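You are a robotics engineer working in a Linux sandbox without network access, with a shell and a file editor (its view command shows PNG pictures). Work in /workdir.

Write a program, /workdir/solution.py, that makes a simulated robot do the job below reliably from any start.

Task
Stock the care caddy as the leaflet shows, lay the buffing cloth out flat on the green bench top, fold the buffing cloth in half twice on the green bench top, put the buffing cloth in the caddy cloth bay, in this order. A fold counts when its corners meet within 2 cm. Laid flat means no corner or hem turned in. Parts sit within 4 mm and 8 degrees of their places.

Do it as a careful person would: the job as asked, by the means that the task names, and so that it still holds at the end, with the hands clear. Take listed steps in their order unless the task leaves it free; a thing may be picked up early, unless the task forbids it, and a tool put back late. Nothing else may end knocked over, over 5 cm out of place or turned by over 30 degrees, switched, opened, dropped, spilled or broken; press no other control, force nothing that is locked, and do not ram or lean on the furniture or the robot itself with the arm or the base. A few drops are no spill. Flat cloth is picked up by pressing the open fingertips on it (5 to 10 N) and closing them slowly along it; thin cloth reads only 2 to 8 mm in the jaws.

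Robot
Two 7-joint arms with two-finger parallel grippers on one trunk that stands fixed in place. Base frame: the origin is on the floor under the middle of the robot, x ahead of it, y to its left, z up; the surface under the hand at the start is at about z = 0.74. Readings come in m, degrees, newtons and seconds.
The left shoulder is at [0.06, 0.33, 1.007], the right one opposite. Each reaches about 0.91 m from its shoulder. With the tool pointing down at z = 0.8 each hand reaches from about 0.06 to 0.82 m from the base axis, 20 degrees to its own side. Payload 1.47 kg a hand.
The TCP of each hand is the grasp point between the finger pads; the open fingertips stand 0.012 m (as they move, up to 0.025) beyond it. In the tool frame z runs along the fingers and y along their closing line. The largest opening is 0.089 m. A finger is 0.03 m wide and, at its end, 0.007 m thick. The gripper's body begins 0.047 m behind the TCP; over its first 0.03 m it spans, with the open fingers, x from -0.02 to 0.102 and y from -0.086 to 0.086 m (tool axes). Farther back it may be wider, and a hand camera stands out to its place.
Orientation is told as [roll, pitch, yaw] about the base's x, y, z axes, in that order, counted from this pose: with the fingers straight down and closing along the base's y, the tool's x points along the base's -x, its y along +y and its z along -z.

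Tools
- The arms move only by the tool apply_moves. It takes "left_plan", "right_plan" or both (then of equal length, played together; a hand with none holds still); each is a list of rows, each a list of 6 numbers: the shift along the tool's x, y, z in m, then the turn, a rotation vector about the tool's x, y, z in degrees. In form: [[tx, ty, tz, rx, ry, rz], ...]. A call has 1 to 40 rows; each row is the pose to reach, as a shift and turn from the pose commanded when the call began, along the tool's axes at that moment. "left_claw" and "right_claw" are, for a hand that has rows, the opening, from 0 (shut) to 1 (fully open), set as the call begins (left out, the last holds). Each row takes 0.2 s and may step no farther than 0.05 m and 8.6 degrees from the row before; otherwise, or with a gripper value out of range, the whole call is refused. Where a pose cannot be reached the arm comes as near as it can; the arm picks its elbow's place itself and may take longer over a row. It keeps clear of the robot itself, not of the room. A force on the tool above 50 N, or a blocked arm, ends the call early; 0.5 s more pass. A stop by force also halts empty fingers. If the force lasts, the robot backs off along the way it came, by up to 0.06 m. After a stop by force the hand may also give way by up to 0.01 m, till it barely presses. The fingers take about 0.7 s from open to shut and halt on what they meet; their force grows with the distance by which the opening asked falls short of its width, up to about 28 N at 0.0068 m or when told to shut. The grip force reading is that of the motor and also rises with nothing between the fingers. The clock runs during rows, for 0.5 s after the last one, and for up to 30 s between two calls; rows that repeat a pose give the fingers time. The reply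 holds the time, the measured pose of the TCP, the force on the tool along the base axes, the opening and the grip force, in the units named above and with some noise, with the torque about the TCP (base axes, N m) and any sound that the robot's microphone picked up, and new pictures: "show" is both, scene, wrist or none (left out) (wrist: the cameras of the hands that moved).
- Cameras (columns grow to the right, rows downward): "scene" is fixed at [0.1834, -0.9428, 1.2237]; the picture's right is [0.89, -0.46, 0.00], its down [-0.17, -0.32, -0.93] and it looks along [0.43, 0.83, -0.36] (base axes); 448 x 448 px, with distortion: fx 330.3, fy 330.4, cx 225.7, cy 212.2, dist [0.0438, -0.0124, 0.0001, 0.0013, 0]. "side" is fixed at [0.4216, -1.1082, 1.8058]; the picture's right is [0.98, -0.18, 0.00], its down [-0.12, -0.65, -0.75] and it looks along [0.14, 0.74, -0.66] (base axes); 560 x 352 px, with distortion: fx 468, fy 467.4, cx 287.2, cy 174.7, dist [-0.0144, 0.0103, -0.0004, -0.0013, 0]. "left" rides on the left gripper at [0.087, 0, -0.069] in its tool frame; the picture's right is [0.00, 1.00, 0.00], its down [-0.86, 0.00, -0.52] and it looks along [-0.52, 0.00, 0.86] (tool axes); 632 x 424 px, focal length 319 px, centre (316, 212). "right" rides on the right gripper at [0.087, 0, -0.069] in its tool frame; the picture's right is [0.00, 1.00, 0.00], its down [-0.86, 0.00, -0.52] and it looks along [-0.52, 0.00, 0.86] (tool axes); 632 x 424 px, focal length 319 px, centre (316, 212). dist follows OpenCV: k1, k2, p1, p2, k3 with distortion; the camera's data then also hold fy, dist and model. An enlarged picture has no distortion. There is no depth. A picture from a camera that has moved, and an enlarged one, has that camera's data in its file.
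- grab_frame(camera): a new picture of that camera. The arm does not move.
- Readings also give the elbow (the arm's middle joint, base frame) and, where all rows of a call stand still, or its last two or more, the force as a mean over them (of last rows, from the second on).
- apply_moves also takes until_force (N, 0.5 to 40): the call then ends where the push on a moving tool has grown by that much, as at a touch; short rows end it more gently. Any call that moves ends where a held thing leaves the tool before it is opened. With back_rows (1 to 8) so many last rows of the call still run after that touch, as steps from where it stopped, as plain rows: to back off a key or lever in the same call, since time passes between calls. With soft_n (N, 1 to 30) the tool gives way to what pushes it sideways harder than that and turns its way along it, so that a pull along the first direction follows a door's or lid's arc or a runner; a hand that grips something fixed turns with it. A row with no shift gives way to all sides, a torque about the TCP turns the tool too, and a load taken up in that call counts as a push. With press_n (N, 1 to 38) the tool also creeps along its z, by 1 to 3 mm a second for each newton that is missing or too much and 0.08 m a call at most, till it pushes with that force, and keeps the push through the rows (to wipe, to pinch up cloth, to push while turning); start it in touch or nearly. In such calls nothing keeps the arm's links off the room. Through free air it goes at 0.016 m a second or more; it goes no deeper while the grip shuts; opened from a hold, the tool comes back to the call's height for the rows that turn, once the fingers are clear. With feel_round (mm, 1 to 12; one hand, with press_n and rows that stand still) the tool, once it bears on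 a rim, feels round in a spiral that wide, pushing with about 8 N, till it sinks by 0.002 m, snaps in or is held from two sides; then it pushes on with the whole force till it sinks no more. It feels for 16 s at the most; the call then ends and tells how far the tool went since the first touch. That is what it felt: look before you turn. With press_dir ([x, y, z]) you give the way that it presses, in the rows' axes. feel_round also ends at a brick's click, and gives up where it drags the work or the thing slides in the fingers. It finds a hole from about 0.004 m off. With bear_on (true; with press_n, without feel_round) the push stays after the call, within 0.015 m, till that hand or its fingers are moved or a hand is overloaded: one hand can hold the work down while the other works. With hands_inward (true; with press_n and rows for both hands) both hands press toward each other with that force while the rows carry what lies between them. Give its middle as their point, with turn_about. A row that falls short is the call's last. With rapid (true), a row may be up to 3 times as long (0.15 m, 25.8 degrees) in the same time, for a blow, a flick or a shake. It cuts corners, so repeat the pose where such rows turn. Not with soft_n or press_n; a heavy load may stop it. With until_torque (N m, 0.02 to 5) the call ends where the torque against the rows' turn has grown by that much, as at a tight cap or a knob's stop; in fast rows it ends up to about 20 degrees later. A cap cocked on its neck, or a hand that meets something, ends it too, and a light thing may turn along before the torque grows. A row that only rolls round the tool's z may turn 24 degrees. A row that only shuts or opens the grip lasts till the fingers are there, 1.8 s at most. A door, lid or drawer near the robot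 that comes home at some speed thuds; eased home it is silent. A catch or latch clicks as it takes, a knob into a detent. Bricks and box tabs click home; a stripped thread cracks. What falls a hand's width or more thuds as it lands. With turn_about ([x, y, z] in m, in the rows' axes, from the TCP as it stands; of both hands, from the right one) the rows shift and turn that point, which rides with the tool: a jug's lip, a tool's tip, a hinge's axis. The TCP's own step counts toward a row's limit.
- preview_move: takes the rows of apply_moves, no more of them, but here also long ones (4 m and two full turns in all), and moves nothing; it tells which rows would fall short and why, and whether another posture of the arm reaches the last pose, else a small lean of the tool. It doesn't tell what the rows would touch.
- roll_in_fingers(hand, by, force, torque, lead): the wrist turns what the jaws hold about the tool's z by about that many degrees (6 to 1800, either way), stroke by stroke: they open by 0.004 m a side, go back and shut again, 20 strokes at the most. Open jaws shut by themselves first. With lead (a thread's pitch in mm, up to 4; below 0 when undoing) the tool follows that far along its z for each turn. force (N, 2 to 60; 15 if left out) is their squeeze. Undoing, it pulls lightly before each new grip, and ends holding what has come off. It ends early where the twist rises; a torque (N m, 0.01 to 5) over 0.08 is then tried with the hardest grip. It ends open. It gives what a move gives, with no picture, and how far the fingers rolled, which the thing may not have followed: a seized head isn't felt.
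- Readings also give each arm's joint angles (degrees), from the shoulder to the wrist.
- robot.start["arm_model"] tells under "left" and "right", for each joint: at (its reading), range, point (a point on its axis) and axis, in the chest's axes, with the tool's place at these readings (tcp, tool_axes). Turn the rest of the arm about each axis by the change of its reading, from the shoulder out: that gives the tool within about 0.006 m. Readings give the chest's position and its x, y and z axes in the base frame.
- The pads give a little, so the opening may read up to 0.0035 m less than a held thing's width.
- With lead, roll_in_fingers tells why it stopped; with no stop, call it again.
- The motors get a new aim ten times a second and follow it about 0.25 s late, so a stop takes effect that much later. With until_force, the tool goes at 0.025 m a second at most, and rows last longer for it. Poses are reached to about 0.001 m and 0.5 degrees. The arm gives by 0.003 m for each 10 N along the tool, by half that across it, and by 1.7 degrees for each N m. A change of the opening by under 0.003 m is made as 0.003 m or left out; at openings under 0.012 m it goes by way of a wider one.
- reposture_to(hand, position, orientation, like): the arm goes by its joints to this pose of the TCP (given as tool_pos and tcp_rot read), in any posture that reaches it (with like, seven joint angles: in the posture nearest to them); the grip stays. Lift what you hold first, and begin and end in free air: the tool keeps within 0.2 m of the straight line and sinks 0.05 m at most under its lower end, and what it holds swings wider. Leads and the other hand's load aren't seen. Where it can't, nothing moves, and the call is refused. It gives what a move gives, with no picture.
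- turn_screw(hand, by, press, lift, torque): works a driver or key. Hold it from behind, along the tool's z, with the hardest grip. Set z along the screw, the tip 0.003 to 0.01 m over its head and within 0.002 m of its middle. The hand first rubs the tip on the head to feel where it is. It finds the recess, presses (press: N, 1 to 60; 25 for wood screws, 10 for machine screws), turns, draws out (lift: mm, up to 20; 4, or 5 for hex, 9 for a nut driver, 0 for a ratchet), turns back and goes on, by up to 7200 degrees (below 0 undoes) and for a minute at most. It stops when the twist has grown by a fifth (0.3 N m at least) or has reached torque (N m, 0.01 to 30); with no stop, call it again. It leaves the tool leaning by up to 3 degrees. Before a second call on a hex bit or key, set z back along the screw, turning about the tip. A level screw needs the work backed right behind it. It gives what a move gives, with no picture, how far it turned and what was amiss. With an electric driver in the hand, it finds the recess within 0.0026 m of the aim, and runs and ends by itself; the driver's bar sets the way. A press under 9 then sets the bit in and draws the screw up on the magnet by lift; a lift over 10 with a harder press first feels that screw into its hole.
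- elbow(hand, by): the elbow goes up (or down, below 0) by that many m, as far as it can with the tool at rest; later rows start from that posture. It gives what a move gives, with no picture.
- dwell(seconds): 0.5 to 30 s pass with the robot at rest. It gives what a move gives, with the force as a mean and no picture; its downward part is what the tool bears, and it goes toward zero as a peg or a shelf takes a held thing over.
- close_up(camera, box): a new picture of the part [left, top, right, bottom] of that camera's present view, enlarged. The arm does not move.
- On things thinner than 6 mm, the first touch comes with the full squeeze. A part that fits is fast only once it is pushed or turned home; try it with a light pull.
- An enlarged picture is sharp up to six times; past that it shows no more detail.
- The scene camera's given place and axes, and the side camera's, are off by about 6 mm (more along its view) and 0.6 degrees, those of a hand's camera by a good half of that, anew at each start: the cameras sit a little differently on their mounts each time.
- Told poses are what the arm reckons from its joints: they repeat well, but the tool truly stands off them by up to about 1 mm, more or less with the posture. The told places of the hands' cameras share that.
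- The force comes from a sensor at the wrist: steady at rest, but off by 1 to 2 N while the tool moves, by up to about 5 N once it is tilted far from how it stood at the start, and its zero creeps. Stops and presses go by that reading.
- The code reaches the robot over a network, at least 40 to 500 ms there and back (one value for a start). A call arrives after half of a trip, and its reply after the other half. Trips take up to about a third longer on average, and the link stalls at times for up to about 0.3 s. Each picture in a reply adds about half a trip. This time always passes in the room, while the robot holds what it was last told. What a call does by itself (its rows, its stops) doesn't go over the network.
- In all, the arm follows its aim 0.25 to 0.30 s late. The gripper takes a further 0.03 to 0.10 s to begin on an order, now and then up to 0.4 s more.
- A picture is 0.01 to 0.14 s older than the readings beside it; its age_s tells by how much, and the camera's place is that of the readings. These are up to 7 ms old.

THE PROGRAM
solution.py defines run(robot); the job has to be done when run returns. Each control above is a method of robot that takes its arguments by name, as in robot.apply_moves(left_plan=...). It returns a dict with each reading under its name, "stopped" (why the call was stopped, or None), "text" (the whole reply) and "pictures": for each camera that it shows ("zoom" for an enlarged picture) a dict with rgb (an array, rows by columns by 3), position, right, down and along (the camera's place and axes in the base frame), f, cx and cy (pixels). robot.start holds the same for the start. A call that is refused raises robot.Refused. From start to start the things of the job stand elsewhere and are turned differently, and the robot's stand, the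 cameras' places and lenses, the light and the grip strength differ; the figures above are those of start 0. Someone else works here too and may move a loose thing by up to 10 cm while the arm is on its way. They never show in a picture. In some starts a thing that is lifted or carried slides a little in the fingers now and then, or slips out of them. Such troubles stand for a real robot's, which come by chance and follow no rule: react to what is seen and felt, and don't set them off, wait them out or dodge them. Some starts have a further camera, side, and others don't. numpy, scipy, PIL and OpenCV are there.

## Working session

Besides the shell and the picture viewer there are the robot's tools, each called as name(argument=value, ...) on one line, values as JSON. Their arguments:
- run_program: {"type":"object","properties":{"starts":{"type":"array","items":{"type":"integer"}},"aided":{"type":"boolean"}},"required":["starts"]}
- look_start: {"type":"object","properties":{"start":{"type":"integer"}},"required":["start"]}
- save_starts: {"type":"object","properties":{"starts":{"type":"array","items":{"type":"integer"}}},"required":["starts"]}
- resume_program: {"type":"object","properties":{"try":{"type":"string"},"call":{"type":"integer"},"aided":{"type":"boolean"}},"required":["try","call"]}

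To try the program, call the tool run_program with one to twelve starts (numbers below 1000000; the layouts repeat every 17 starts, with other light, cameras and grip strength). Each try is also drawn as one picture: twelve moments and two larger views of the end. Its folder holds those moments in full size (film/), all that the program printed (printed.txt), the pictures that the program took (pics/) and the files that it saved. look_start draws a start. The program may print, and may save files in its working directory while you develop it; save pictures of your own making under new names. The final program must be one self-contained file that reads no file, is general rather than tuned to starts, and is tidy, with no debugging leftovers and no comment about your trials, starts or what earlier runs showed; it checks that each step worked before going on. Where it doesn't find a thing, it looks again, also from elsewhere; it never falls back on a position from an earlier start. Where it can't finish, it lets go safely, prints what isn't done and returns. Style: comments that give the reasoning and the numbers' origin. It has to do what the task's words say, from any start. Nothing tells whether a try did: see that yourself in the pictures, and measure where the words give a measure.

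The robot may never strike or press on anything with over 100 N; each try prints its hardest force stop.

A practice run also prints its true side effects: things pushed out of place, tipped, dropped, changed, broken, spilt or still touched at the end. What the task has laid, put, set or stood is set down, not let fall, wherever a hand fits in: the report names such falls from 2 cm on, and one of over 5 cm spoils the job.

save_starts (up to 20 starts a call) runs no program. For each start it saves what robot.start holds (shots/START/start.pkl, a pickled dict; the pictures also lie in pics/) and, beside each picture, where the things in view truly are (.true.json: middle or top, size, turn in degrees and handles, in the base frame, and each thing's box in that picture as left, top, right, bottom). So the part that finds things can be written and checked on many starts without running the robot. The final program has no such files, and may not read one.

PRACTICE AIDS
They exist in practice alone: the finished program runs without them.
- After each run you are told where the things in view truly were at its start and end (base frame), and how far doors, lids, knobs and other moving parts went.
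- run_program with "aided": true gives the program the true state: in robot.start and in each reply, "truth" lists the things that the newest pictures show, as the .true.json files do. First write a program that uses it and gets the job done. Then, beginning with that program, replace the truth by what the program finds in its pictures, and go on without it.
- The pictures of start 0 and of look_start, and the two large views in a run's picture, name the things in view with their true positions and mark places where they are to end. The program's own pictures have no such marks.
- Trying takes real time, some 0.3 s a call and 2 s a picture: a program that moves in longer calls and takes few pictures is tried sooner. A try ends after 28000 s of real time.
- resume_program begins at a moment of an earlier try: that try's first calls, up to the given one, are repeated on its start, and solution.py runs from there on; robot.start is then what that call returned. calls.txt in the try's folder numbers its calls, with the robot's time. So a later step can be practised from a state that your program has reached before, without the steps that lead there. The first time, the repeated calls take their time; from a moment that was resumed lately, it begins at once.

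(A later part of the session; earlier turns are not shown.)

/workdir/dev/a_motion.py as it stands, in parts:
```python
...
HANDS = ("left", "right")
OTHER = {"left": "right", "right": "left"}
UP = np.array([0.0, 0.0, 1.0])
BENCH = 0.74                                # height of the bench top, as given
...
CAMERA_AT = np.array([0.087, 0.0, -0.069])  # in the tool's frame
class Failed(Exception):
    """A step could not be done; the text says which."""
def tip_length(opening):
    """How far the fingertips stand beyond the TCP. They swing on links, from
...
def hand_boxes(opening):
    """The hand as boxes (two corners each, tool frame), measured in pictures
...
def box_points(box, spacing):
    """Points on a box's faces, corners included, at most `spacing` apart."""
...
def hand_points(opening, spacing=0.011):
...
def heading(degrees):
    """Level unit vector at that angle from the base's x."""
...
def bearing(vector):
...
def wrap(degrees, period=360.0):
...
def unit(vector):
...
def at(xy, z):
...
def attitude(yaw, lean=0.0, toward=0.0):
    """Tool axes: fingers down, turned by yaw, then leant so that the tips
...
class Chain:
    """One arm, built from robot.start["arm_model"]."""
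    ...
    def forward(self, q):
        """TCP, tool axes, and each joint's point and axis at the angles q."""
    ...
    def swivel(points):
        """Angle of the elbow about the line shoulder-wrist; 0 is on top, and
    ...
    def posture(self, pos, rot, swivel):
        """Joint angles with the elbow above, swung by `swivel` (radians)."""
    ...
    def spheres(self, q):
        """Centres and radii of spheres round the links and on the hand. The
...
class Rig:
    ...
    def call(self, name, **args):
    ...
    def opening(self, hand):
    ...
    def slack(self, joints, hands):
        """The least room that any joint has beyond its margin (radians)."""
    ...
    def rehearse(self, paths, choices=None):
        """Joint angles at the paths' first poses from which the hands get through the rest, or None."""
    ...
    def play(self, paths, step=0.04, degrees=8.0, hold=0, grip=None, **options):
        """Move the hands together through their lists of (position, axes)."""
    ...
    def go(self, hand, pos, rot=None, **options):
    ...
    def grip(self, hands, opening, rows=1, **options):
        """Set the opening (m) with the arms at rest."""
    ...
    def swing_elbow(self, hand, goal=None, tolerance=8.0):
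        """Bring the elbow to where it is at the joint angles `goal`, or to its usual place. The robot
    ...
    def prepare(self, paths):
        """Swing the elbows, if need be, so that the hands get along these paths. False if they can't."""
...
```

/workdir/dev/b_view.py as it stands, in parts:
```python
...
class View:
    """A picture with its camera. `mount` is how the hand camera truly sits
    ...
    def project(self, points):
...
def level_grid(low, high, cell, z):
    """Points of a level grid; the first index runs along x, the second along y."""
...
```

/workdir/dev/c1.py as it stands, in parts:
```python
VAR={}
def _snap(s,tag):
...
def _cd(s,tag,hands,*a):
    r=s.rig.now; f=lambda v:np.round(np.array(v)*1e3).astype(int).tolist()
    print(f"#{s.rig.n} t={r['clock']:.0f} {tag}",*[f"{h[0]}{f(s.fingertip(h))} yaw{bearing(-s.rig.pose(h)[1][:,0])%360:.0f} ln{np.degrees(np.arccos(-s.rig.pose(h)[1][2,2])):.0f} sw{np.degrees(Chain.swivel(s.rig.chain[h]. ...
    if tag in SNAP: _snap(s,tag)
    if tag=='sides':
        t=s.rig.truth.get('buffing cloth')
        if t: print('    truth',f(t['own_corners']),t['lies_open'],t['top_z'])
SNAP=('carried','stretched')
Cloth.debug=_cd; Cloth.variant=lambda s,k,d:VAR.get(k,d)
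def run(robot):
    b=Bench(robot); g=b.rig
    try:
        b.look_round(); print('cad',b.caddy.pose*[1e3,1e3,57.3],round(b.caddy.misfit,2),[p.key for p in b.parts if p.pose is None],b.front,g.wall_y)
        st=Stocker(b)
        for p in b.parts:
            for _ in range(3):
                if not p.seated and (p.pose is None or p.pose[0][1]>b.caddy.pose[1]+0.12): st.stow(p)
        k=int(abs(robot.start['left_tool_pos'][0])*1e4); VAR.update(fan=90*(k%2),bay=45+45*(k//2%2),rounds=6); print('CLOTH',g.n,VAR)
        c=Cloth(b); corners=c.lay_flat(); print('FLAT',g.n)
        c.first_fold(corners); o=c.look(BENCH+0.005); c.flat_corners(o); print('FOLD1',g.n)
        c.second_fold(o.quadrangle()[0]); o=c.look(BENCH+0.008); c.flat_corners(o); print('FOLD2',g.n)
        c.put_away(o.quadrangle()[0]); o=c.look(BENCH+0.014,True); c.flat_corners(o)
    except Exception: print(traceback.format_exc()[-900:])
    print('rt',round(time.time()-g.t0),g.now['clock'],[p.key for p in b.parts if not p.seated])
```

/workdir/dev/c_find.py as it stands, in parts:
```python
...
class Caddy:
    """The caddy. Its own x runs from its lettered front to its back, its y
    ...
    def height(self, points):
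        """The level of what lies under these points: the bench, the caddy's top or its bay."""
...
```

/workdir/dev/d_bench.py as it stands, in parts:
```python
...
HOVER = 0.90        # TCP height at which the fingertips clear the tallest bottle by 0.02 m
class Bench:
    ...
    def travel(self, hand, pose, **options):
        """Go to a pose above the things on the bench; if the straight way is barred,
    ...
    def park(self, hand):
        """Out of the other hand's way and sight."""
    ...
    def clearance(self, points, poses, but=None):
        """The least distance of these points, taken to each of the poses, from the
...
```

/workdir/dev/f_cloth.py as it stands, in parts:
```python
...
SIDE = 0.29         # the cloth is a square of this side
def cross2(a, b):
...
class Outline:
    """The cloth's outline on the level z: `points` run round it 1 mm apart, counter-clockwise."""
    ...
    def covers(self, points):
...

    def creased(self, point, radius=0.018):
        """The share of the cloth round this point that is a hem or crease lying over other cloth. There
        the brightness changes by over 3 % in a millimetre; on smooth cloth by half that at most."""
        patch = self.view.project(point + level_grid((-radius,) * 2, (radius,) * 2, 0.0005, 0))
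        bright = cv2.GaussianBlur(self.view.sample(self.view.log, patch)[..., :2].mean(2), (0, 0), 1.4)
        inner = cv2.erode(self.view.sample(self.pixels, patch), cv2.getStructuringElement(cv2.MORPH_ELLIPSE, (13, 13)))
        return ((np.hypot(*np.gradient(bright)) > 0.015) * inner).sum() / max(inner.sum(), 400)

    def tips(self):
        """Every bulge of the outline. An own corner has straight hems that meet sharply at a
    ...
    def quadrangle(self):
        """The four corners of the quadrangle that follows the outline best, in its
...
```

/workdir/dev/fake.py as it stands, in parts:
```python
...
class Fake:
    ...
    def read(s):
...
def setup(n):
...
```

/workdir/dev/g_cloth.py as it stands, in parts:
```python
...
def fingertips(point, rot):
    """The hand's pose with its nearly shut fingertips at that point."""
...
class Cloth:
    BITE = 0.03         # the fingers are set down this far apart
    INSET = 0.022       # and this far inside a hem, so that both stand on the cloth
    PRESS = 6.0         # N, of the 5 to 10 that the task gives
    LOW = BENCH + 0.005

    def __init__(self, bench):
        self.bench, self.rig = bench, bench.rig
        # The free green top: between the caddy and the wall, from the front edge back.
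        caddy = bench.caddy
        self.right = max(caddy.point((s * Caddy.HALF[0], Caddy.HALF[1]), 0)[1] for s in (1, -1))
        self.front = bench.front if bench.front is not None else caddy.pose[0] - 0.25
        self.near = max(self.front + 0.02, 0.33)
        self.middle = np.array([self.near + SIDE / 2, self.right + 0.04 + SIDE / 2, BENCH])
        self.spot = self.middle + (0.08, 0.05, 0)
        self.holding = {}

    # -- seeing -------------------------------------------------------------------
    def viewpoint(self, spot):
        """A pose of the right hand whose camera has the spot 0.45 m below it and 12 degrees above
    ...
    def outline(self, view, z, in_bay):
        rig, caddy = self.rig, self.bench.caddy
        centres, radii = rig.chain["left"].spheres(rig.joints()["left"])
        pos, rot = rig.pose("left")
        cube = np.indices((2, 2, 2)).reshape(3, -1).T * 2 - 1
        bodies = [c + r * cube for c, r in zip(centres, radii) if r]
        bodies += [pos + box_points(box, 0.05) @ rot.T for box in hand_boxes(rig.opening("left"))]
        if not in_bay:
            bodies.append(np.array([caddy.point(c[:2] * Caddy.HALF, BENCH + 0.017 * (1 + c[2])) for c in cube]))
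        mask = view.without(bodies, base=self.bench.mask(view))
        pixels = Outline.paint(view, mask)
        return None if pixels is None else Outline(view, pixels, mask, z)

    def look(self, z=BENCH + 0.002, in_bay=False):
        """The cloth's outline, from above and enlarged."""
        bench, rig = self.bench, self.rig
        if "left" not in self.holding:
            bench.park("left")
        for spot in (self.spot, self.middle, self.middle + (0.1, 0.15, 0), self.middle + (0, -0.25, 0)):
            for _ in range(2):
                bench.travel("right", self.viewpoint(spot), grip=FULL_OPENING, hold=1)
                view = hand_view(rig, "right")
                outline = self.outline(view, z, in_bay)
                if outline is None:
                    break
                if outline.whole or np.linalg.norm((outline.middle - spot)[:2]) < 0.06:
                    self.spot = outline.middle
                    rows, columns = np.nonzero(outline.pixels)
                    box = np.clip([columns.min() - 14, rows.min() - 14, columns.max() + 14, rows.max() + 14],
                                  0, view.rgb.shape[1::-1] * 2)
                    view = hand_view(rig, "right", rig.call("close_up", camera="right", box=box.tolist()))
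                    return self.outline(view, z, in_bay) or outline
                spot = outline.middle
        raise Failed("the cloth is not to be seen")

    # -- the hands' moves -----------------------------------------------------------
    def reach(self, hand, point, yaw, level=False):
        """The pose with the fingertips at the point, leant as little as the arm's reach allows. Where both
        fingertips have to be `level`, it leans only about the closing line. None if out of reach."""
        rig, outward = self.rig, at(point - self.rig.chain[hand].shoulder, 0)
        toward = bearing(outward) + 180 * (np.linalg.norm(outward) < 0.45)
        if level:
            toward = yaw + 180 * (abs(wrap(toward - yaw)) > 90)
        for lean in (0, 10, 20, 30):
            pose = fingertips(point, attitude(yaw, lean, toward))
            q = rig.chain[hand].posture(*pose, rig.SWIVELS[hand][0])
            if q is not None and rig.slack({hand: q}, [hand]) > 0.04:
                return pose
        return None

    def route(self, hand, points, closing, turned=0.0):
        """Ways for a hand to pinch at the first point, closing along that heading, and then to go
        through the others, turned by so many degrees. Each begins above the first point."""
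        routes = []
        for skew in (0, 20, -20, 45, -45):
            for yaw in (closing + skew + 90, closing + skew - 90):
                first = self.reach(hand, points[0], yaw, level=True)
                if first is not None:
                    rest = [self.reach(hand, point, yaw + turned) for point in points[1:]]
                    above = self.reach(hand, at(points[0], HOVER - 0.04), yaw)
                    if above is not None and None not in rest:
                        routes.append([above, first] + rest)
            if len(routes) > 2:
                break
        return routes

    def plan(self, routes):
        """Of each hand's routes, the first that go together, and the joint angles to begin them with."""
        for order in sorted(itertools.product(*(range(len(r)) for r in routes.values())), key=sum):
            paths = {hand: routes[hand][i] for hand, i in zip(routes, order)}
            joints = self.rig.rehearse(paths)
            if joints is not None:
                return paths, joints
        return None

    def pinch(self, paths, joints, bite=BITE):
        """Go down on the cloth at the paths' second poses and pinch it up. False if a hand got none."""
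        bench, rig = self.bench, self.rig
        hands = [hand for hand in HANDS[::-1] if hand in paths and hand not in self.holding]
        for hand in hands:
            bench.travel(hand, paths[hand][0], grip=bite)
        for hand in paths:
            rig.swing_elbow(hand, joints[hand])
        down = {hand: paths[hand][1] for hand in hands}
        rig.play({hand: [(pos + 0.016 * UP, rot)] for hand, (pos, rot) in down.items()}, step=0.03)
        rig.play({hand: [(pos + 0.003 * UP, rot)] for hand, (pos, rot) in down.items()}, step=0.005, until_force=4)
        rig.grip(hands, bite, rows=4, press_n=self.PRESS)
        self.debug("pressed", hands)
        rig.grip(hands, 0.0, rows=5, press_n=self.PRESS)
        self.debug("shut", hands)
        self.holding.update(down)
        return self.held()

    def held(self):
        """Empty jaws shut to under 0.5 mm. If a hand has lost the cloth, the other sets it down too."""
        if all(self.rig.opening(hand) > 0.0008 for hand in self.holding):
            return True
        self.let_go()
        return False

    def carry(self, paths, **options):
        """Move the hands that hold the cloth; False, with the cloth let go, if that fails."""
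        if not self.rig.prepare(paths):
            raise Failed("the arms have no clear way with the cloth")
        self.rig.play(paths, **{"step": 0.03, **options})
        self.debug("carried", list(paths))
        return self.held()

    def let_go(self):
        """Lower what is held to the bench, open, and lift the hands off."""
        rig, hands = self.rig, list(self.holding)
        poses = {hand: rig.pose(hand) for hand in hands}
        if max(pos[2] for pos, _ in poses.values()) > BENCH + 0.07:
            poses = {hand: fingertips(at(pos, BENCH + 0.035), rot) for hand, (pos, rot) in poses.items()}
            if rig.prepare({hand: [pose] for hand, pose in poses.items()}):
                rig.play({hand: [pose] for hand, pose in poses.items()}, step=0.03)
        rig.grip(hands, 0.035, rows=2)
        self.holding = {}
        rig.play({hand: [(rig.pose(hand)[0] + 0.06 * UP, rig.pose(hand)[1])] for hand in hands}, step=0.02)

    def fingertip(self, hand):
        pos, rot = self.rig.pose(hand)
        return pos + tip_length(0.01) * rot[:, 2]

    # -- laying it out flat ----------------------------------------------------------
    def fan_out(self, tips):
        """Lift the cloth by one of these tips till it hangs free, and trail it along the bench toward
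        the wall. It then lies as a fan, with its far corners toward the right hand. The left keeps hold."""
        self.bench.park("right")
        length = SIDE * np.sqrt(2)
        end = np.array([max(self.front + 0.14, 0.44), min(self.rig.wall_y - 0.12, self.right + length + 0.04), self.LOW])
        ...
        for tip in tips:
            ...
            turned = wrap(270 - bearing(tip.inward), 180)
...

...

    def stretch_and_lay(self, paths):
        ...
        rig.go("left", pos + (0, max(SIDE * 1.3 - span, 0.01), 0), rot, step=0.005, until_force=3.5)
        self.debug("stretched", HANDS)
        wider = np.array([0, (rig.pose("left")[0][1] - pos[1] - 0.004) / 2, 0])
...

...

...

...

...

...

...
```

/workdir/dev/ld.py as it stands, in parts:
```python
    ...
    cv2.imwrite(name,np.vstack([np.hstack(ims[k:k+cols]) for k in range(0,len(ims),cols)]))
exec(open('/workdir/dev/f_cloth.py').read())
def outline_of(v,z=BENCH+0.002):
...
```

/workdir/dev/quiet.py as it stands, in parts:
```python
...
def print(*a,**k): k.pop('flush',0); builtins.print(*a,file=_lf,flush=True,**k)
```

View /workdir/v/a.png

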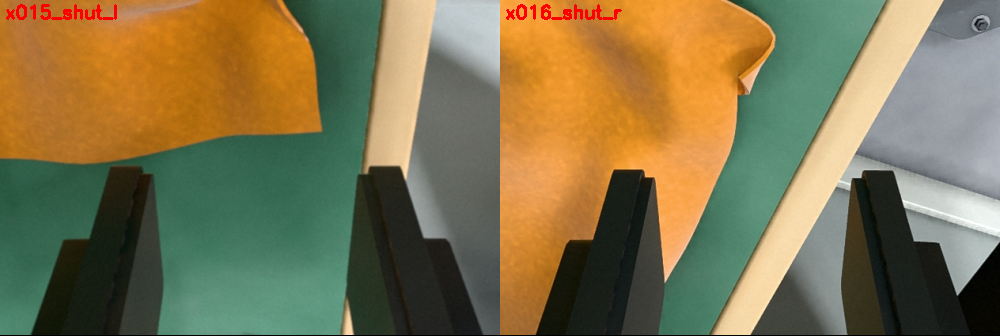

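```bash
cd /workdir && python3 - <<'E'
p='dev/f_cloth.py'; s=open(p).read()
s=s.replace('''    def creased(self''','''    def bite(self, point, closing, opening):
        """The place nearest to the point where fingers that close along that heading
        both stand 7 mm on the cloth, with most of their width over it; or None."""
        along, across = (opening / 2 + 0.007) * heading(closing), heading(closing + 90)
        probes = np.array([a * along + b * across for a, b in
                           ((1, 0.005), (1, -0.005), (-1, 0.005), (-1, -0.005), (0, 0.012), (0, -0.012))])
        places = at(point, self.z) + level_grid((-0.06, -0.06), (0.06, 0.06), 0.0015, 0).reshape(-1, 3)
        places = places[self.covers(places[:, None] + probes).min(1) > 0.5]
        return places[np.argmin(np.linalg.norm(places - point, axis=1))] if len(places) else None

    def creased(self''')
open(p,'w').write(s)
p='dev/g_cloth.py'; s=open(p).read()
a=s.index("    # -- the hands' moves")
s=s[:a].replace("self.near = max(self.front + 0.02, 0.33)","self.near = max(self.front + 0.02, 0.32)").replace("self.right + 0.04 + SIDE / 2","self.right + 0.03 + SIDE / 2").replace('''    INSET = 0.022       # and this far inside a hem, so that both stand on the cloth
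''','').replace("        self.holding = {}\n","        self.holding, self.released = [], []\n").replace('''        if "left" not in self.holding:
            bench.park("left")
''','''        bench.park("left")
''').replace('''        centres, radii = rig.chain["left"].spheres(rig.joints()["left"])
        pos, rot = rig.pose("left")
        cube = np.indices((2, 2, 2)).reshape(3, -1).T * 2 - 1
        bodies = [c + r * cube for c, r in zip(centres, radii) if r]
        bodies += [pos + box_points(box, 0.05) @ rot.T for box in hand_boxes(rig.opening("left"))]
''','''        pos, rot = rig.pose("left")
        cube = np.indices((2, 2, 2)).reshape(3, -1).T * 2 - 1
        bodies = [pos + box_points(box, 0.05) @ rot.T for box in hand_boxes(rig.opening("left"))]
''')+'''    # -- the hands' moves -----------------------------------------------------------
    def reach(self, hand, point, yaw, level=False):
        """The pose with the fingertips at the point, leant as little as the arm's reach allows. Where both
        fingertips have to be `level`, it leans only about the closing line. None if out of reach."""
        rig, outward = self.rig, at(point - self.rig.chain[hand].shoulder, 0)
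        toward = bearing(outward) + 180 * (np.linalg.norm(outward) < 0.45)
        if level:
            toward = yaw + 180 * (abs(wrap(toward - yaw)) > 90)
        for lean in (0, 10, 20, 30, 40)[:3 if level else None]:
            pose = fingertips(point, attitude(yaw, lean, toward))
            q = rig.chain[hand].posture(*pose, rig.SWIVELS[hand][0])
            if q is not None and rig.slack({hand: q}, [hand]) > 0.04:
                return pose
        return None

    def routes(self, hand, points, closing, turned=0.0):
        """Paths on which a hand comes down on the first point, to pinch along the heading `closing`,
        and then goes through the other points, turned by so many degrees. Its camera may face either way."""
        routes = []
        for yaw in sorted((closing + 90, closing - 90), key=lambda y: abs(wrap(y - 205))):
            poses = [self.reach(hand, at(points[0], HOVER - 0.04), yaw)]
            for i, point in enumerate(points):
                if poses[-1] is not None:
                    poses.append(self.reach(hand, point, yaw + turned * min(i / 2, 1), level=i in (0, len(points) - 1)))
            if poses[-1] is not None and self.clear([(pos + 0.004 * UP, rot) for pos, rot in poses]):
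                routes.append(poses)
        return routes

    def clear(self, poses):
        return self.bench.clearance(hand_points(0.04, 0.02), poses) > 0.002

    def plan(self, routes):
        """Of each hand's routes, the first that go together, and the joint angles to begin them with."""
        for order in sorted(itertools.product(*(range(len(r)) for r in routes.values())), key=sum):
            paths = {hand: routes[hand][i] for hand, i in zip(routes, order)}
            joints = self.rig.rehearse(paths)
            if joints is not None:
                return paths, joints
        return None

    def pinch(self, paths, joints, bite=BITE):
        """Go down on the cloth at the paths' second poses and pinch it up. False if a hand got none."""
        bench, rig = self.bench, self.rig
        hands = [hand for hand in HANDS[::-1] if hand in paths]
        for hand in hands:
            bench.travel(hand, paths[hand][0], grip=bite)
        for hand in hands:
            rig.swing_elbow(hand, joints[hand])
        down = {hand: paths[hand][1] for hand in hands}
        rig.play({hand: [(pos + 0.016 * UP, rot)] for hand, (pos, rot) in down.items()}, step=0.03)
        rig.play({hand: [(pos + 0.003 * UP, rot)] for hand, (pos, rot) in down.items()}, step=0.005, until_force=4)
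        rig.grip(hands, bite, rows=4, press_n=self.PRESS)
        rig.grip(hands, 0.0, rows=5, press_n=self.PRESS)
        self.holding = hands
        self.debug("shut", hands)
        return self.held()

    def held(self):
        """Empty jaws read 0; cloth 1 mm or more. If a hand has lost the cloth, the other sets it down too."""
        if all(self.rig.opening(hand) > 0.0006 for hand in self.holding):
            return True
        self.let_go()
        return False

    def carry(self, paths, **options):
        """Move the hands that hold the cloth; False, with the cloth let go, if that fails."""
        if not self.rig.prepare(paths):
            raise Failed("the arms have no clear way with the cloth")
        self.rig.play(paths, **{"step": 0.03, **options})
        self.debug("carried", list(paths))
        return self.held()

    def let_go(self):
        """Lower what is held to the bench, open, and lift the hands off."""
        rig, hands = self.rig, self.holding
        poses = {hand: rig.pose(hand) for hand in hands}
        if max(pos[2] for pos, _ in poses.values()) > BENCH + 0.07:
            poses = {hand: fingertips(at(pos, BENCH + 0.045), rot) for hand, (pos, rot) in poses.items()}
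            if rig.prepare({hand: [pose] for hand, pose in poses.items()}):
                rig.play({hand: [pose] for hand, pose in poses.items()}, step=0.03)
        self.debug("laid", hands)
        rig.grip(hands, 0.04, rows=2)
        self.debug("open", hands)
        self.holding, self.released = [], [self.fingertip(hand) for hand in hands]
        rig.play({hand: [(rig.pose(hand)[0] + 0.06 * UP, rig.pose(hand)[1])] for hand in hands}, step=0.02)

    def fingertip(self, hand):
        pos, rot = self.rig.pose(hand)
        return pos + tip_length(0.01) * rot[:, 2]

    # -- laying it out flat ----------------------------------------------------------
    def pairs(self, outline):
        """Pairs of tips, one for the left hand and one for the right, the most promising first. Best are two
        own corners a side apart. Else two far apart do: hung between them, the cloth opens and shows more corners."""
        rated, openness = [], min(outline.area / SIDE ** 2, 0.95)
        for a, b in itertools.permutations(outline.tips(), 2):
            way, length = unit(b.point - a.point), np.linalg.norm(b.point - a.point)
            if way[1] > 0.15 or length < 0.16:
                continue
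            angles = np.degrees(np.arccos(np.clip([a.inward @ way, -b.inward @ way], -1, 1)))
            angles *= np.sign(cross2(way, np.array([a.inward, b.inward]))) * np.sign(cross2(way, outline.centre - a.point))
            hem = np.exp(-(max(abs(length - SIDE + 0.012) - 0.015, 0) / 0.03) ** 2 - (((angles - 45) / 40) ** 2).sum())
            rating = (0.1 + a.merit) * (0.1 + b.merit) * (hem + 0.2 * (1 - openness) * min(length / SIDE, 1) ** 3)
            # Lifting it again by the same two points would leave it as it is.
            again = [min((np.linalg.norm(t.point - p) for p in self.released), default=1) < 0.05 for t in (a, b)]
            rated.append((rating * (1 - 0.8 * all(again)) * (1 - 0.3 * way[1]), a, b))
        return [(a, b) for _, a, b in sorted(rated, key=lambda r: -r[0])]

    def lay_points(self, left, right, body):
        """Where the fingertips go that pinch at these points: side by side they lift the cloth, whose `body` is
        at that point, till it hangs free, and trail it forward or back into its place, the same way up as it was."""
        way = -np.sign(cross2(right - left, body - left)) or 1.0
        end = np.array([self.middle[0] + way * (SIDE / 2 - 0.012), self.right + 0.052, self.LOW])
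        start = np.array([np.clip(end[0] - way * (SIDE + 0.02), 0.29, 0.76), end[1], BENCH + SIDE + 0.005])
        stages = [start, at(end - (way * 0.05, 0, 0), BENCH + 0.025), end]
        span = np.array([0, max(np.linalg.norm(right - left) - 0.005, 0), 0])
        shift = start + span / 2 - (left + right) / 2
        return {hand: [point, at(point + 0.25 * shift, BENCH + 0.12)] + [stage + side * span for stage in stages]
                for hand, point, side in (("left", left, 1), ("right", right, 0))}

    def lay_out(self, outline):
        """Take the cloth in both hands, draw it taut and lay it down. False if no pair of tips is in reach."""
        # On a heap the tips stand in the air and dodge the fingers, so these take a bigger bite.
        bite = self.BITE if outline.area > 0.35 * SIDE ** 2 else 0.04
        for a, b in self.pairs(outline)[:12]:
            line = bearing(b.point - a.point)
            # Jaws that close along the hem leave no pleat in it; if need be they turn toward the tip's middle line.
            for shares in self.variant("shares", ((0, 0), (0, 1), (1, 1), (0, 2))):
                closings = [line + share * np.clip(wrap(bearing(t.inward) - line, 180), -45, 45)
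                            for t, share in zip((a, b), shares)]
                left, right = (outline.bite(t.point, c, bite) for t, c in zip((a, b), closings))
                if left is None or right is None:
                    continue
                points = self.lay_points(at(left, BENCH), at(right, BENCH), outline.centre)
                turned = wrap(-90 - line)
                plan = self.plan({hand: self.routes(hand, points[hand], closing, turned)
                                  for hand, closing in zip(HANDS, closings)})
                if plan is not None:
                    self.debug("chose", [], a.point, b.point, (a.merit, b.merit), shares)
                    if self.pinch(*plan, bite) and self.carry({h: path[2:4] for h, path in plan[0].items()}):
                        self.stretch_and_lay({h: path[3:] for h, path in plan[0].items()})
                    return True
        return False

    def stretch_and_lay(self, paths):
        """The left hand draws the hanging cloth taut, as far as the wall lets it; then both follow their paths down."""
        rig, (pos, rot) = self.rig, paths["left"][0]

        def widened(by):
            return {"left": [(p + (0, by, 0), r) for p, r in paths["left"]], "right": paths["right"]}

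        most = min(1.3 * SIDE - (pos[1] - paths["right"][0][0][1]), 0.2)
        most = next((by for by in np.arange(most, 0, -0.02) if rig.rehearse(widened(by))), 0.0)
        if most and rig.prepare({"left": widened(most)["left"][:1]}):
            rig.go("left", pos + (0, most, 0), rot, step=0.005, until_force=2.5)
        self.debug("stretched", HANDS)
        # Eased by 4 mm, the hem lands straight but not under strain.
        if self.held() and self.carry(widened(rig.pose("left")[0][1] - pos[1] - 0.004)):
            self.let_go()
        self.spot = self.middle

    def trail(self, outline):
        """With one hand, lift the cloth by a tip and trail it across its place, so that both hands can get at it."""
        ends = [self.middle + (-0.03, side * 0.15, 0) for side in (-1, 1)]
        for hand, (start, end) in zip(HANDS, (ends, ends[::-1])):
            self.bench.park(OTHER[hand])
            for tip in sorted(outline.tips(), key=lambda t: -np.linalg.norm(t.point - outline.centre) - 0.05 * t.merit):
                for closing in bearing(tip.inward) + np.array([0, 45, -45, 90]):
                    point = outline.bite(tip.point, closing, 0.04)
                    if point is None:
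                        continue
                    point[2] = self.bench.caddy.height(point)
                    points = [point, at(point, BENCH + 0.2), at(start, BENCH + 0.3), at(end, self.LOW)]
                    plan = self.plan({hand: self.routes(hand, points, closing, wrap(90 - closing, 180))})
                    if plan is not None:
                        self.debug("trail", [], point)
                        if self.pinch(*plan, 0.04) and self.carry({hand: plan[0][hand][2:]}):
                            self.let_go()
                        self.spot = self.middle
                        return
        raise Failed("no hand can get at the cloth")

    def flat_corners(self, outline):
        corners, stray = outline.quadrangle()
        sides = np.linalg.norm(corners - np.roll(corners, 1, 0), axis=1)
        self.debug("sides", [], sides, stray, outline.area ** 0.5)
        if outline.whole and stray < 0.008 and sides.min() > 0.96 * sides.max() and sides.min() > 0.9 * SIDE:
            return corners
        return None

    def lay_flat(self):
        """Gives the cloth's outline once it lies flat."""
        for _ in range(self.variant("rounds", 14)):
            outline = self.look()
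            if self.flat_corners(outline) is not None:
                return outline
            if not self.lay_out(outline):
                self.trail(outline)
        raise Failed("the cloth does not lie flat")

    # -- folding ----------------------------------------------------------------------
    def fold_points(self, start, end, rise=0.4):
        length = np.linalg.norm(end - start)
        return [at(start, BENCH)] + [at(start + s * (end - start), BENCH + h * rise * length)
                                     for s, h in ((0.3, 0.8), (0.5, 1.0), (0.75, 0.75))] + [at(end, BENCH + 0.010)]

    def first_fold(self, outline):
        corners = outline.quadrangle()[0]
        order = np.argsort(corners[:, 0])
        near, far = (sorted(corners[i], key=lambda c: -c[1]) for i in (order[:2], order[2:]))
        routes = {}
        for i, hand in enumerate(HANDS):
            way = unit(far[i] - near[i])
            skew = self.variant("fold", 0) * (-1, 1)[i]
            start = outline.bite(near[i], bearing(way) + skew, self.BITE)
            end = far[i] + (start - near[i]) - 2 * way * ((start - near[i]) @ way)
            routes[hand] = self.routes(hand, self.fold_points(start, end), bearing(way) + skew, 2 * skew * (abs(skew) == 45))
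        plan = self.plan(routes)
        if plan is None:
            raise Failed("the hands cannot get at the cloth's corners")
        if self.pinch(*plan) and self.carry({h: p[2:] for h, p in plan[0].items()}, step=0.02):
            self.let_go()

    def second_fold(self, outline):
        self.bench.park("right")
        corners = outline.quadrangle()[0]
        order = np.argsort(corners[:, 1])
        right, left = corners[order[:2]].mean(0), corners[order[2:]].mean(0)
        way = unit(right - left)
        points = self.fold_points(left + 0.022 * way, right - 0.022 * way)
        points[-1][2] += 0.005
        plan = self.plan({"left": self.routes("left", points, bearing(way))})
        if plan is None:
            raise Failed("the hand cannot get at the cloth's end")
        if self.pinch(*plan) and self.carry({"left": plan[0]["left"][2:]}, step=0.02):
            self.let_go()

    def put_away(self, outline):
        caddy, corners = self.bench.caddy, outline.quadrangle()[0]
        middle, bay = at(corners.mean(0), BENCH), caddy.point(Caddy.BAY, Caddy.BAY_FLOOR + 0.012)
        side = bearing(corners[1] - corners[0] + corners[2] - corners[3])
        closing = wrap(side, 90) + self.variant("bay", 90)
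        points = [middle, at(middle, BENCH + 0.14), at(bay, BENCH + 0.14), bay]
        plan = self.plan({"right": self.routes("right", points, closing, wrap(np.degrees(caddy.pose[2]) - side, 90))})
        if plan is None:
            raise Failed("the hand cannot get at the folded cloth")
        path = plan[0]["right"]
        if self.pinch(*plan, bite=0.045) and self.carry({"right": path[2:4]}, step=0.02) and self.carry({"right": path[4:]}, step=0.015):
            self.let_go()
        self.spot = bay
'''
open(p,'w').write(s)
p='dev/c1.py'; s=open(p).read()
s=s.replace("    if tag in SNAP: _snap(s,tag)\n","""    if tag in SNAP: _snap(s,tag)
    if tag in WRIST and s.open>0.4:
        for h in hands:
            p=s.rig.call('close_up',camera=h,box=[226,170,406,350])['pictures']['zoom']; pickle.dump(dict(pic=p),open(f'w{s.rig.n:03d}_{tag}_{h[0]}.pkl','wb'))
""").replace("        if t: print(","        s.open=1 if getattr(s,'folding',0) else a[2]**2/SIDE**2\n        if t: print(").replace("SNAP=('carried','stretched')","SNAP=(); WRIST=('laid','open')")
a=s.index("        k=int(abs"); b=s.index("    except Exception")
s=s[:a]+'''        k=int(abs(robot.start['left_tool_pos'][0])*1e4); VAR.update(fold=(0,45,90,0)[k%4],bay=45+45*(k//2%2),rounds=6)
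        if k%2: VAR['shares']=((1,1),(0,1),(0,0))
        print('CLOTH',g.n,VAR)
        c=Cloth(b); o=c.lay_flat(); print('FLAT',g.n); c.folding=1
        c.first_fold(o); o=c.look(BENCH+0.005); c.flat_corners(o); print('FOLD1',g.n)
        c.second_fold(o); o=c.look(BENCH+0.008); c.flat_corners(o); print('FOLD2',g.n)
        c.put_away(o); o=c.look(BENCH+0.014,True); c.flat_corners(o)
'''+s[b:]
open(p,'w').write(s)
E
cat > dev/t_plan.py <<'E'
exec(open('/workdir/dev/fake.py').read())
Cloth.variant=lambda s,k,d:d
def dbg(s,tag,hands,*a):
    if tag=='chose': print(' ',a[-1],end='')
    if tag=='stretched': print(' span%.2f'%(s.rig.pose('left')[0][1]-s.rig.pose('right')[0][1]),end='')
    if tag=='shut': print('  ',*[f"{h[0]}:yaw{bearing(-s.rig.pose(h)[1][:,0])%360:.0f} ln{np.degrees(np.arccos(-s.rig.pose(h)[1][2,2])):.0f} sw{np.degrees(Chain.swivel(s.rig.chain[h].forward(s.rig.joints()[h])[2])):.0f}" for h in hands],end='')
Cloth.debug=dbg
def mk(poly,only=None):
    c=np.mean(poly,0); R=attitude(180); v=View(dict(rgb=np.full((600,600,3),100,np.uint8),f=600,cx=300,cy=300,position=at(c,1.24),right=[0,-1,0],down=[-1,0,0],along=[0,0,-1]))
    px=np.zeros((600,600),np.uint8); cv2.fillPoly(px,[v.project(np.array([at(p,BENCH) for p in poly])).round().astype(np.int32)],1)
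    o=Outline(v,px,v.free,BENCH+0.002); T=o.tips()
    if only is not None: T=[t for t in T if min(np.linalg.norm(t.point-poly[i]) for i in only)<0.02]
    o.tips=lambda:T; return o
for n in map(int,sys.argv[1:]):
    r,b,g=setup(n); c=Cloth(b); print('\nstart',n,round(c.front,3),round(c.right,3),end='')
    def look():
        b.park('left'); P=c.viewpoint(c.spot); b.travel('right',P); print(' view',(P[0]+P[1]@CAMERA_AT-c.spot)[:2].round(2),end='')
    def step(name,f):
        t=time.time(); t1=r.t; k=r.rep; print('\n ',name,end='')
        try: look(); x=f()
        except Failed as e: print(' FAILED',e,end=''); c.holding=[]
        else: print(' ->',x,end='')
        print(f' cpu{time.time()-t:.1f} sim{r.t-t1:.0f} rep{r.rep-k}',end='')
    h=at(r.T['buffing cloth']['centre'],BENCH); m=c.middle; S=SIDE/2
    H=[h+(0.03,0.12,0),h+(-0.06,0.02,0),h+(-0.02,-0.1,0),h+(0.06,-0.02,0)]
    step('heap',lambda:c.lay_out(mk(H)))
    step('trail',lambda:c.trail(mk(H)))
    C=[m+(-S,S,0),m+(-S,-S,0),m+(S,-S,0),m+(S,S,0)]
    for nm,only in (('near',(0,1)),('far',(2,3)),('left',(0,3)),('right',(1,2))): step(nm,lambda:c.lay_out(mk(C,only)))
    step('fold1',lambda:c.first_fold(mk(C)))
    step('fold2',lambda:c.second_fold(mk([m+(0,S,0),m+(0,-S,0),C[2],C[3]])))
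    step('bay',lambda:c.put_away(mk([m,m+(0,-S,0),C[2],m+(S,0,0)])))
E
(python3 dev/t_plan.py 0 14 15 > /tmp/a &  python3 dev/t_plan.py 12 11 7 >/tmp/b; wait); cat /tmp/a /tmp/b
```

```text
start 0 0.278 -0.036
  heap view [-0.01 -0.  ] -> False cpu1.2 sim2 rep0
  trail view [-0.01 -0.  ]   l:yaw167 ln0 sw-33 -> None cpu0.4 sim24 rep1
  near view [-0.01  0.  ]  (0, 0)   r:yaw180 ln0 sw1 l:yaw180 ln0 sw-24 span0.36 -> True cpu0.8 sim33 rep1
  far view [-0.01 -0.  ]  (0, 0)   r:yaw180 ln0 sw-0 l:yaw180 ln0 sw-30 span0.36 -> True cpu0.9 sim35 rep2
  left view [-0.01 -0.  ] -> False cpu3.4 sim9 rep1
  right view [-0.01 -0.  ]  (0, 0)   r:yaw270 ln0 sw-50 l:yaw270 ln0 sw-59 span0.36 -> True cpu2.2 sim37 rep4
  fold1 view [-0.01 -0.  ]   r:yaw270 ln0 sw0 l:yaw270 ln0 sw-29 -> None cpu0.5 sim30 rep3
  fold2 view [-0.01  0.  ]   l:yaw180 ln0 sw-35 -> None cpu0.5 sim28 rep1
  bay view [-0.01  0.  ]   r:yaw180 ln0 sw2 -> None cpu0.3 sim30 rep3
start 14 0.428 -0.036
  heap view [-0.09  0.  ] -> False cpu2.7 sim3 rep0
  trail view [-0.09  0.  ]   l:yaw167 ln0 sw-34 -> None cpu0.4 sim22 rep0
  near view [-0.01  0.  ]  (0, 0)   r:yaw180 ln0 sw-0 l:yaw180 ln0 sw-26 span0.36 -> True cpu0.8 sim35 rep2
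  far view [-0.01  0.  ]  (0, 0)   r:yaw180 ln10 sw1 l:yaw180 ln0 sw-40 span0.36 -> True cpu1.1 sim36 rep2
  left view [-0.01  0.  ] -> False cpu4.6 sim7 rep0
  right view [-0.01  0.  ] -> False cpu4.8 sim1 rep0
  fold1 view [-0.01  0.  ]   r:yaw270 ln0 sw-1 l:yaw270 ln0 sw-27 -> None cpu0.4 sim22 rep1
  fold2 view [-0.01  0.  ]   l:yaw180 ln0 sw-31 -> None cpu0.5 sim33 rep3
  bay view [-0.01  0.  ]   r:yaw180 ln0 sw-2 -> None cpu0.5 sim33 rep4
start 15 0.228 0.014
  heap view [-0.01 -0.  ] -> False cpu0.7 sim3 rep0
  trail view [-0.01 -0.  ]   l:yaw167 ln0 sw-29 -> None cpu0.3 sim23 rep1
  near view [-0.01 -0.  ]  (0, 0)   r:yaw180 ln0 sw0 l:yaw180 ln0 sw-24 span0.36 -> True cpu0.8 sim33 rep1
  far view [-0.01 -0.  ]  (0, 2)   r:yaw270 ln0 sw-2 l:yaw180 ln0 sw-30 span0.36 -> True cpu1.5 sim33 rep1
  left view [-0.01 -0.  ] -> False cpu3.6 sim9 rep1
  right view [-0.01 -0.  ]  (0, 0)   r:yaw270 ln0 sw-50 l:yaw270 ln0 sw-23 span0.36 -> True cpu2.3 sim49 rep10
  fold1 view [-0.01 -0.  ]   r:yaw270 ln0 sw-0 l:yaw270 ln0 sw-29 -> None cpu0.5 sim30 rep3
  fold2 view [-0.01 -0.  ]   l:yaw180 ln0 sw-37 -> None cpu0.5 sim28 rep1
  bay view [-0.01 -0.  ]   r:yaw180 ln0 sw3 -> None cpu0.3 sim30 rep3
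start 12 0.278 0.164
  heap view [-0.08 -0.12] -> False cpu2.7 sim2 rep0
  trail view [-0.08 -0.12]   l:yaw167 ln0 sw-38 -> None cpu0.7 sim22 rep0
  near view [-0.01 -0.08]  (0, 0)   r:yaw180 ln0 sw-0 l:yaw180 ln0 sw-13 span0.36 -> True cpu1.1 sim35 rep2
  far view [-0.01 -0.08]  (0, 0)   r:yaw180 ln20 sw10 l:yaw180 ln0 sw-38 span0.36 -> True cpu2.0 sim36 rep2
  left view [-0.08 -0.04] -> False cpu4.8 sim13 rep3
  right view [-0.08 -0.04]  (0, 0)   r:yaw270 ln10 sw-29 l:yaw270 ln0 sw-10 span0.36 -> True cpu2.8 sim43 rep7
  fold1 view [-0.01 -0.08]   r:yaw270 ln0 sw-0 l:yaw270 ln0 sw-8 -> None cpu0.7 sim26 rep1
  fold2 view [-0.08 -0.04]   l:yaw180 ln0 sw-33 -> None cpu0.6 sim38 rep6
  bay view [-0.01 -0.08]   r:yaw180 ln20 sw10 -> None cpu1.0 sim30 rep3
start 11 0.378 0.064
  heap view [-0.08 -0.04] -> False cpu2.4 sim2 rep0
  trail view [-0.08 -0.04]   l:yaw167 ln0 sw-34 -> None cpu0.5 sim22 rep0
  near view [-0.01 -0.  ]  (0, 0)   r:yaw180 ln0 sw-2 l:yaw180 ln0 sw-18 span0.36 -> True cpu0.9 sim31 rep0
  far view [-0.01 -0.  ]  (0, 0)   r:yaw180 ln10 sw1 l:yaw180 ln0 sw-45 span0.36 FAILED there is no clear way for the right and left arm cpu1.4 sim36 rep3
  left view [-0.01 -0.  ]  (0, 1) FAILED there is no clear way for the right arm cpu5.1 sim8 rep0
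  right view [-0.01 -0.  ] -> False cpu3.9 sim1 rep0
  fold1 view [-0.01 -0.  ]   r:yaw270 ln0 sw0 l:yaw270 ln0 sw-16 -> None cpu0.5 sim25 rep3
  fold2 view [-0.01 -0.  ]   l:yaw180 ln0 sw-32 -> None cpu0.6 sim34 rep4
  bay view [-0.01 -0.  ]   r:yaw180 ln10 sw5 -> None cpu0.6 sim33 rep4
start 7 0.278 0.064
  heap view [-0.08 -0.04] -> False cpu1.3 sim2 rep0
  trail view [-0.08 -0.04]   l:yaw167 ln0 sw-27 -> None cpu0.4 sim23 rep1
  near view [-0.01 -0.  ]  (0, 0)   r:yaw180 ln0 sw0 l:yaw180 ln0 sw-20 span0.36 -> True cpu0.8 sim33 rep1
  far view [-0.01 -0.  ]  (0, 0)   r:yaw180 ln0 sw3 l:yaw180 ln0 sw-30 span0.36 -> True cpu0.9 sim33 rep1
  left view [-0.01 -0.  ] -> False cpu4.9 sim7 rep0
  right view [-0.01 -0.  ]  (0, 0)   r:yaw270 ln0 sw-50 l:yaw270 ln0 sw-16 span0.36 -> True cpu3.1 sim39 rep5
  fold1 view [-0.01 -0.  ]   r:yaw270 ln0 sw0 l:yaw270 ln0 sw-29 -> None cpu0.5 sim32 rep4
  fold2 view [-0.01 -0.  ]   l:yaw180 ln0 sw-33 -> None cpu0.4 sim30 rep2
  bay view [-0.01 -0.  ]   r:yaw180 ln0 sw2 -> None cpu0.3 sim31 rep3
```

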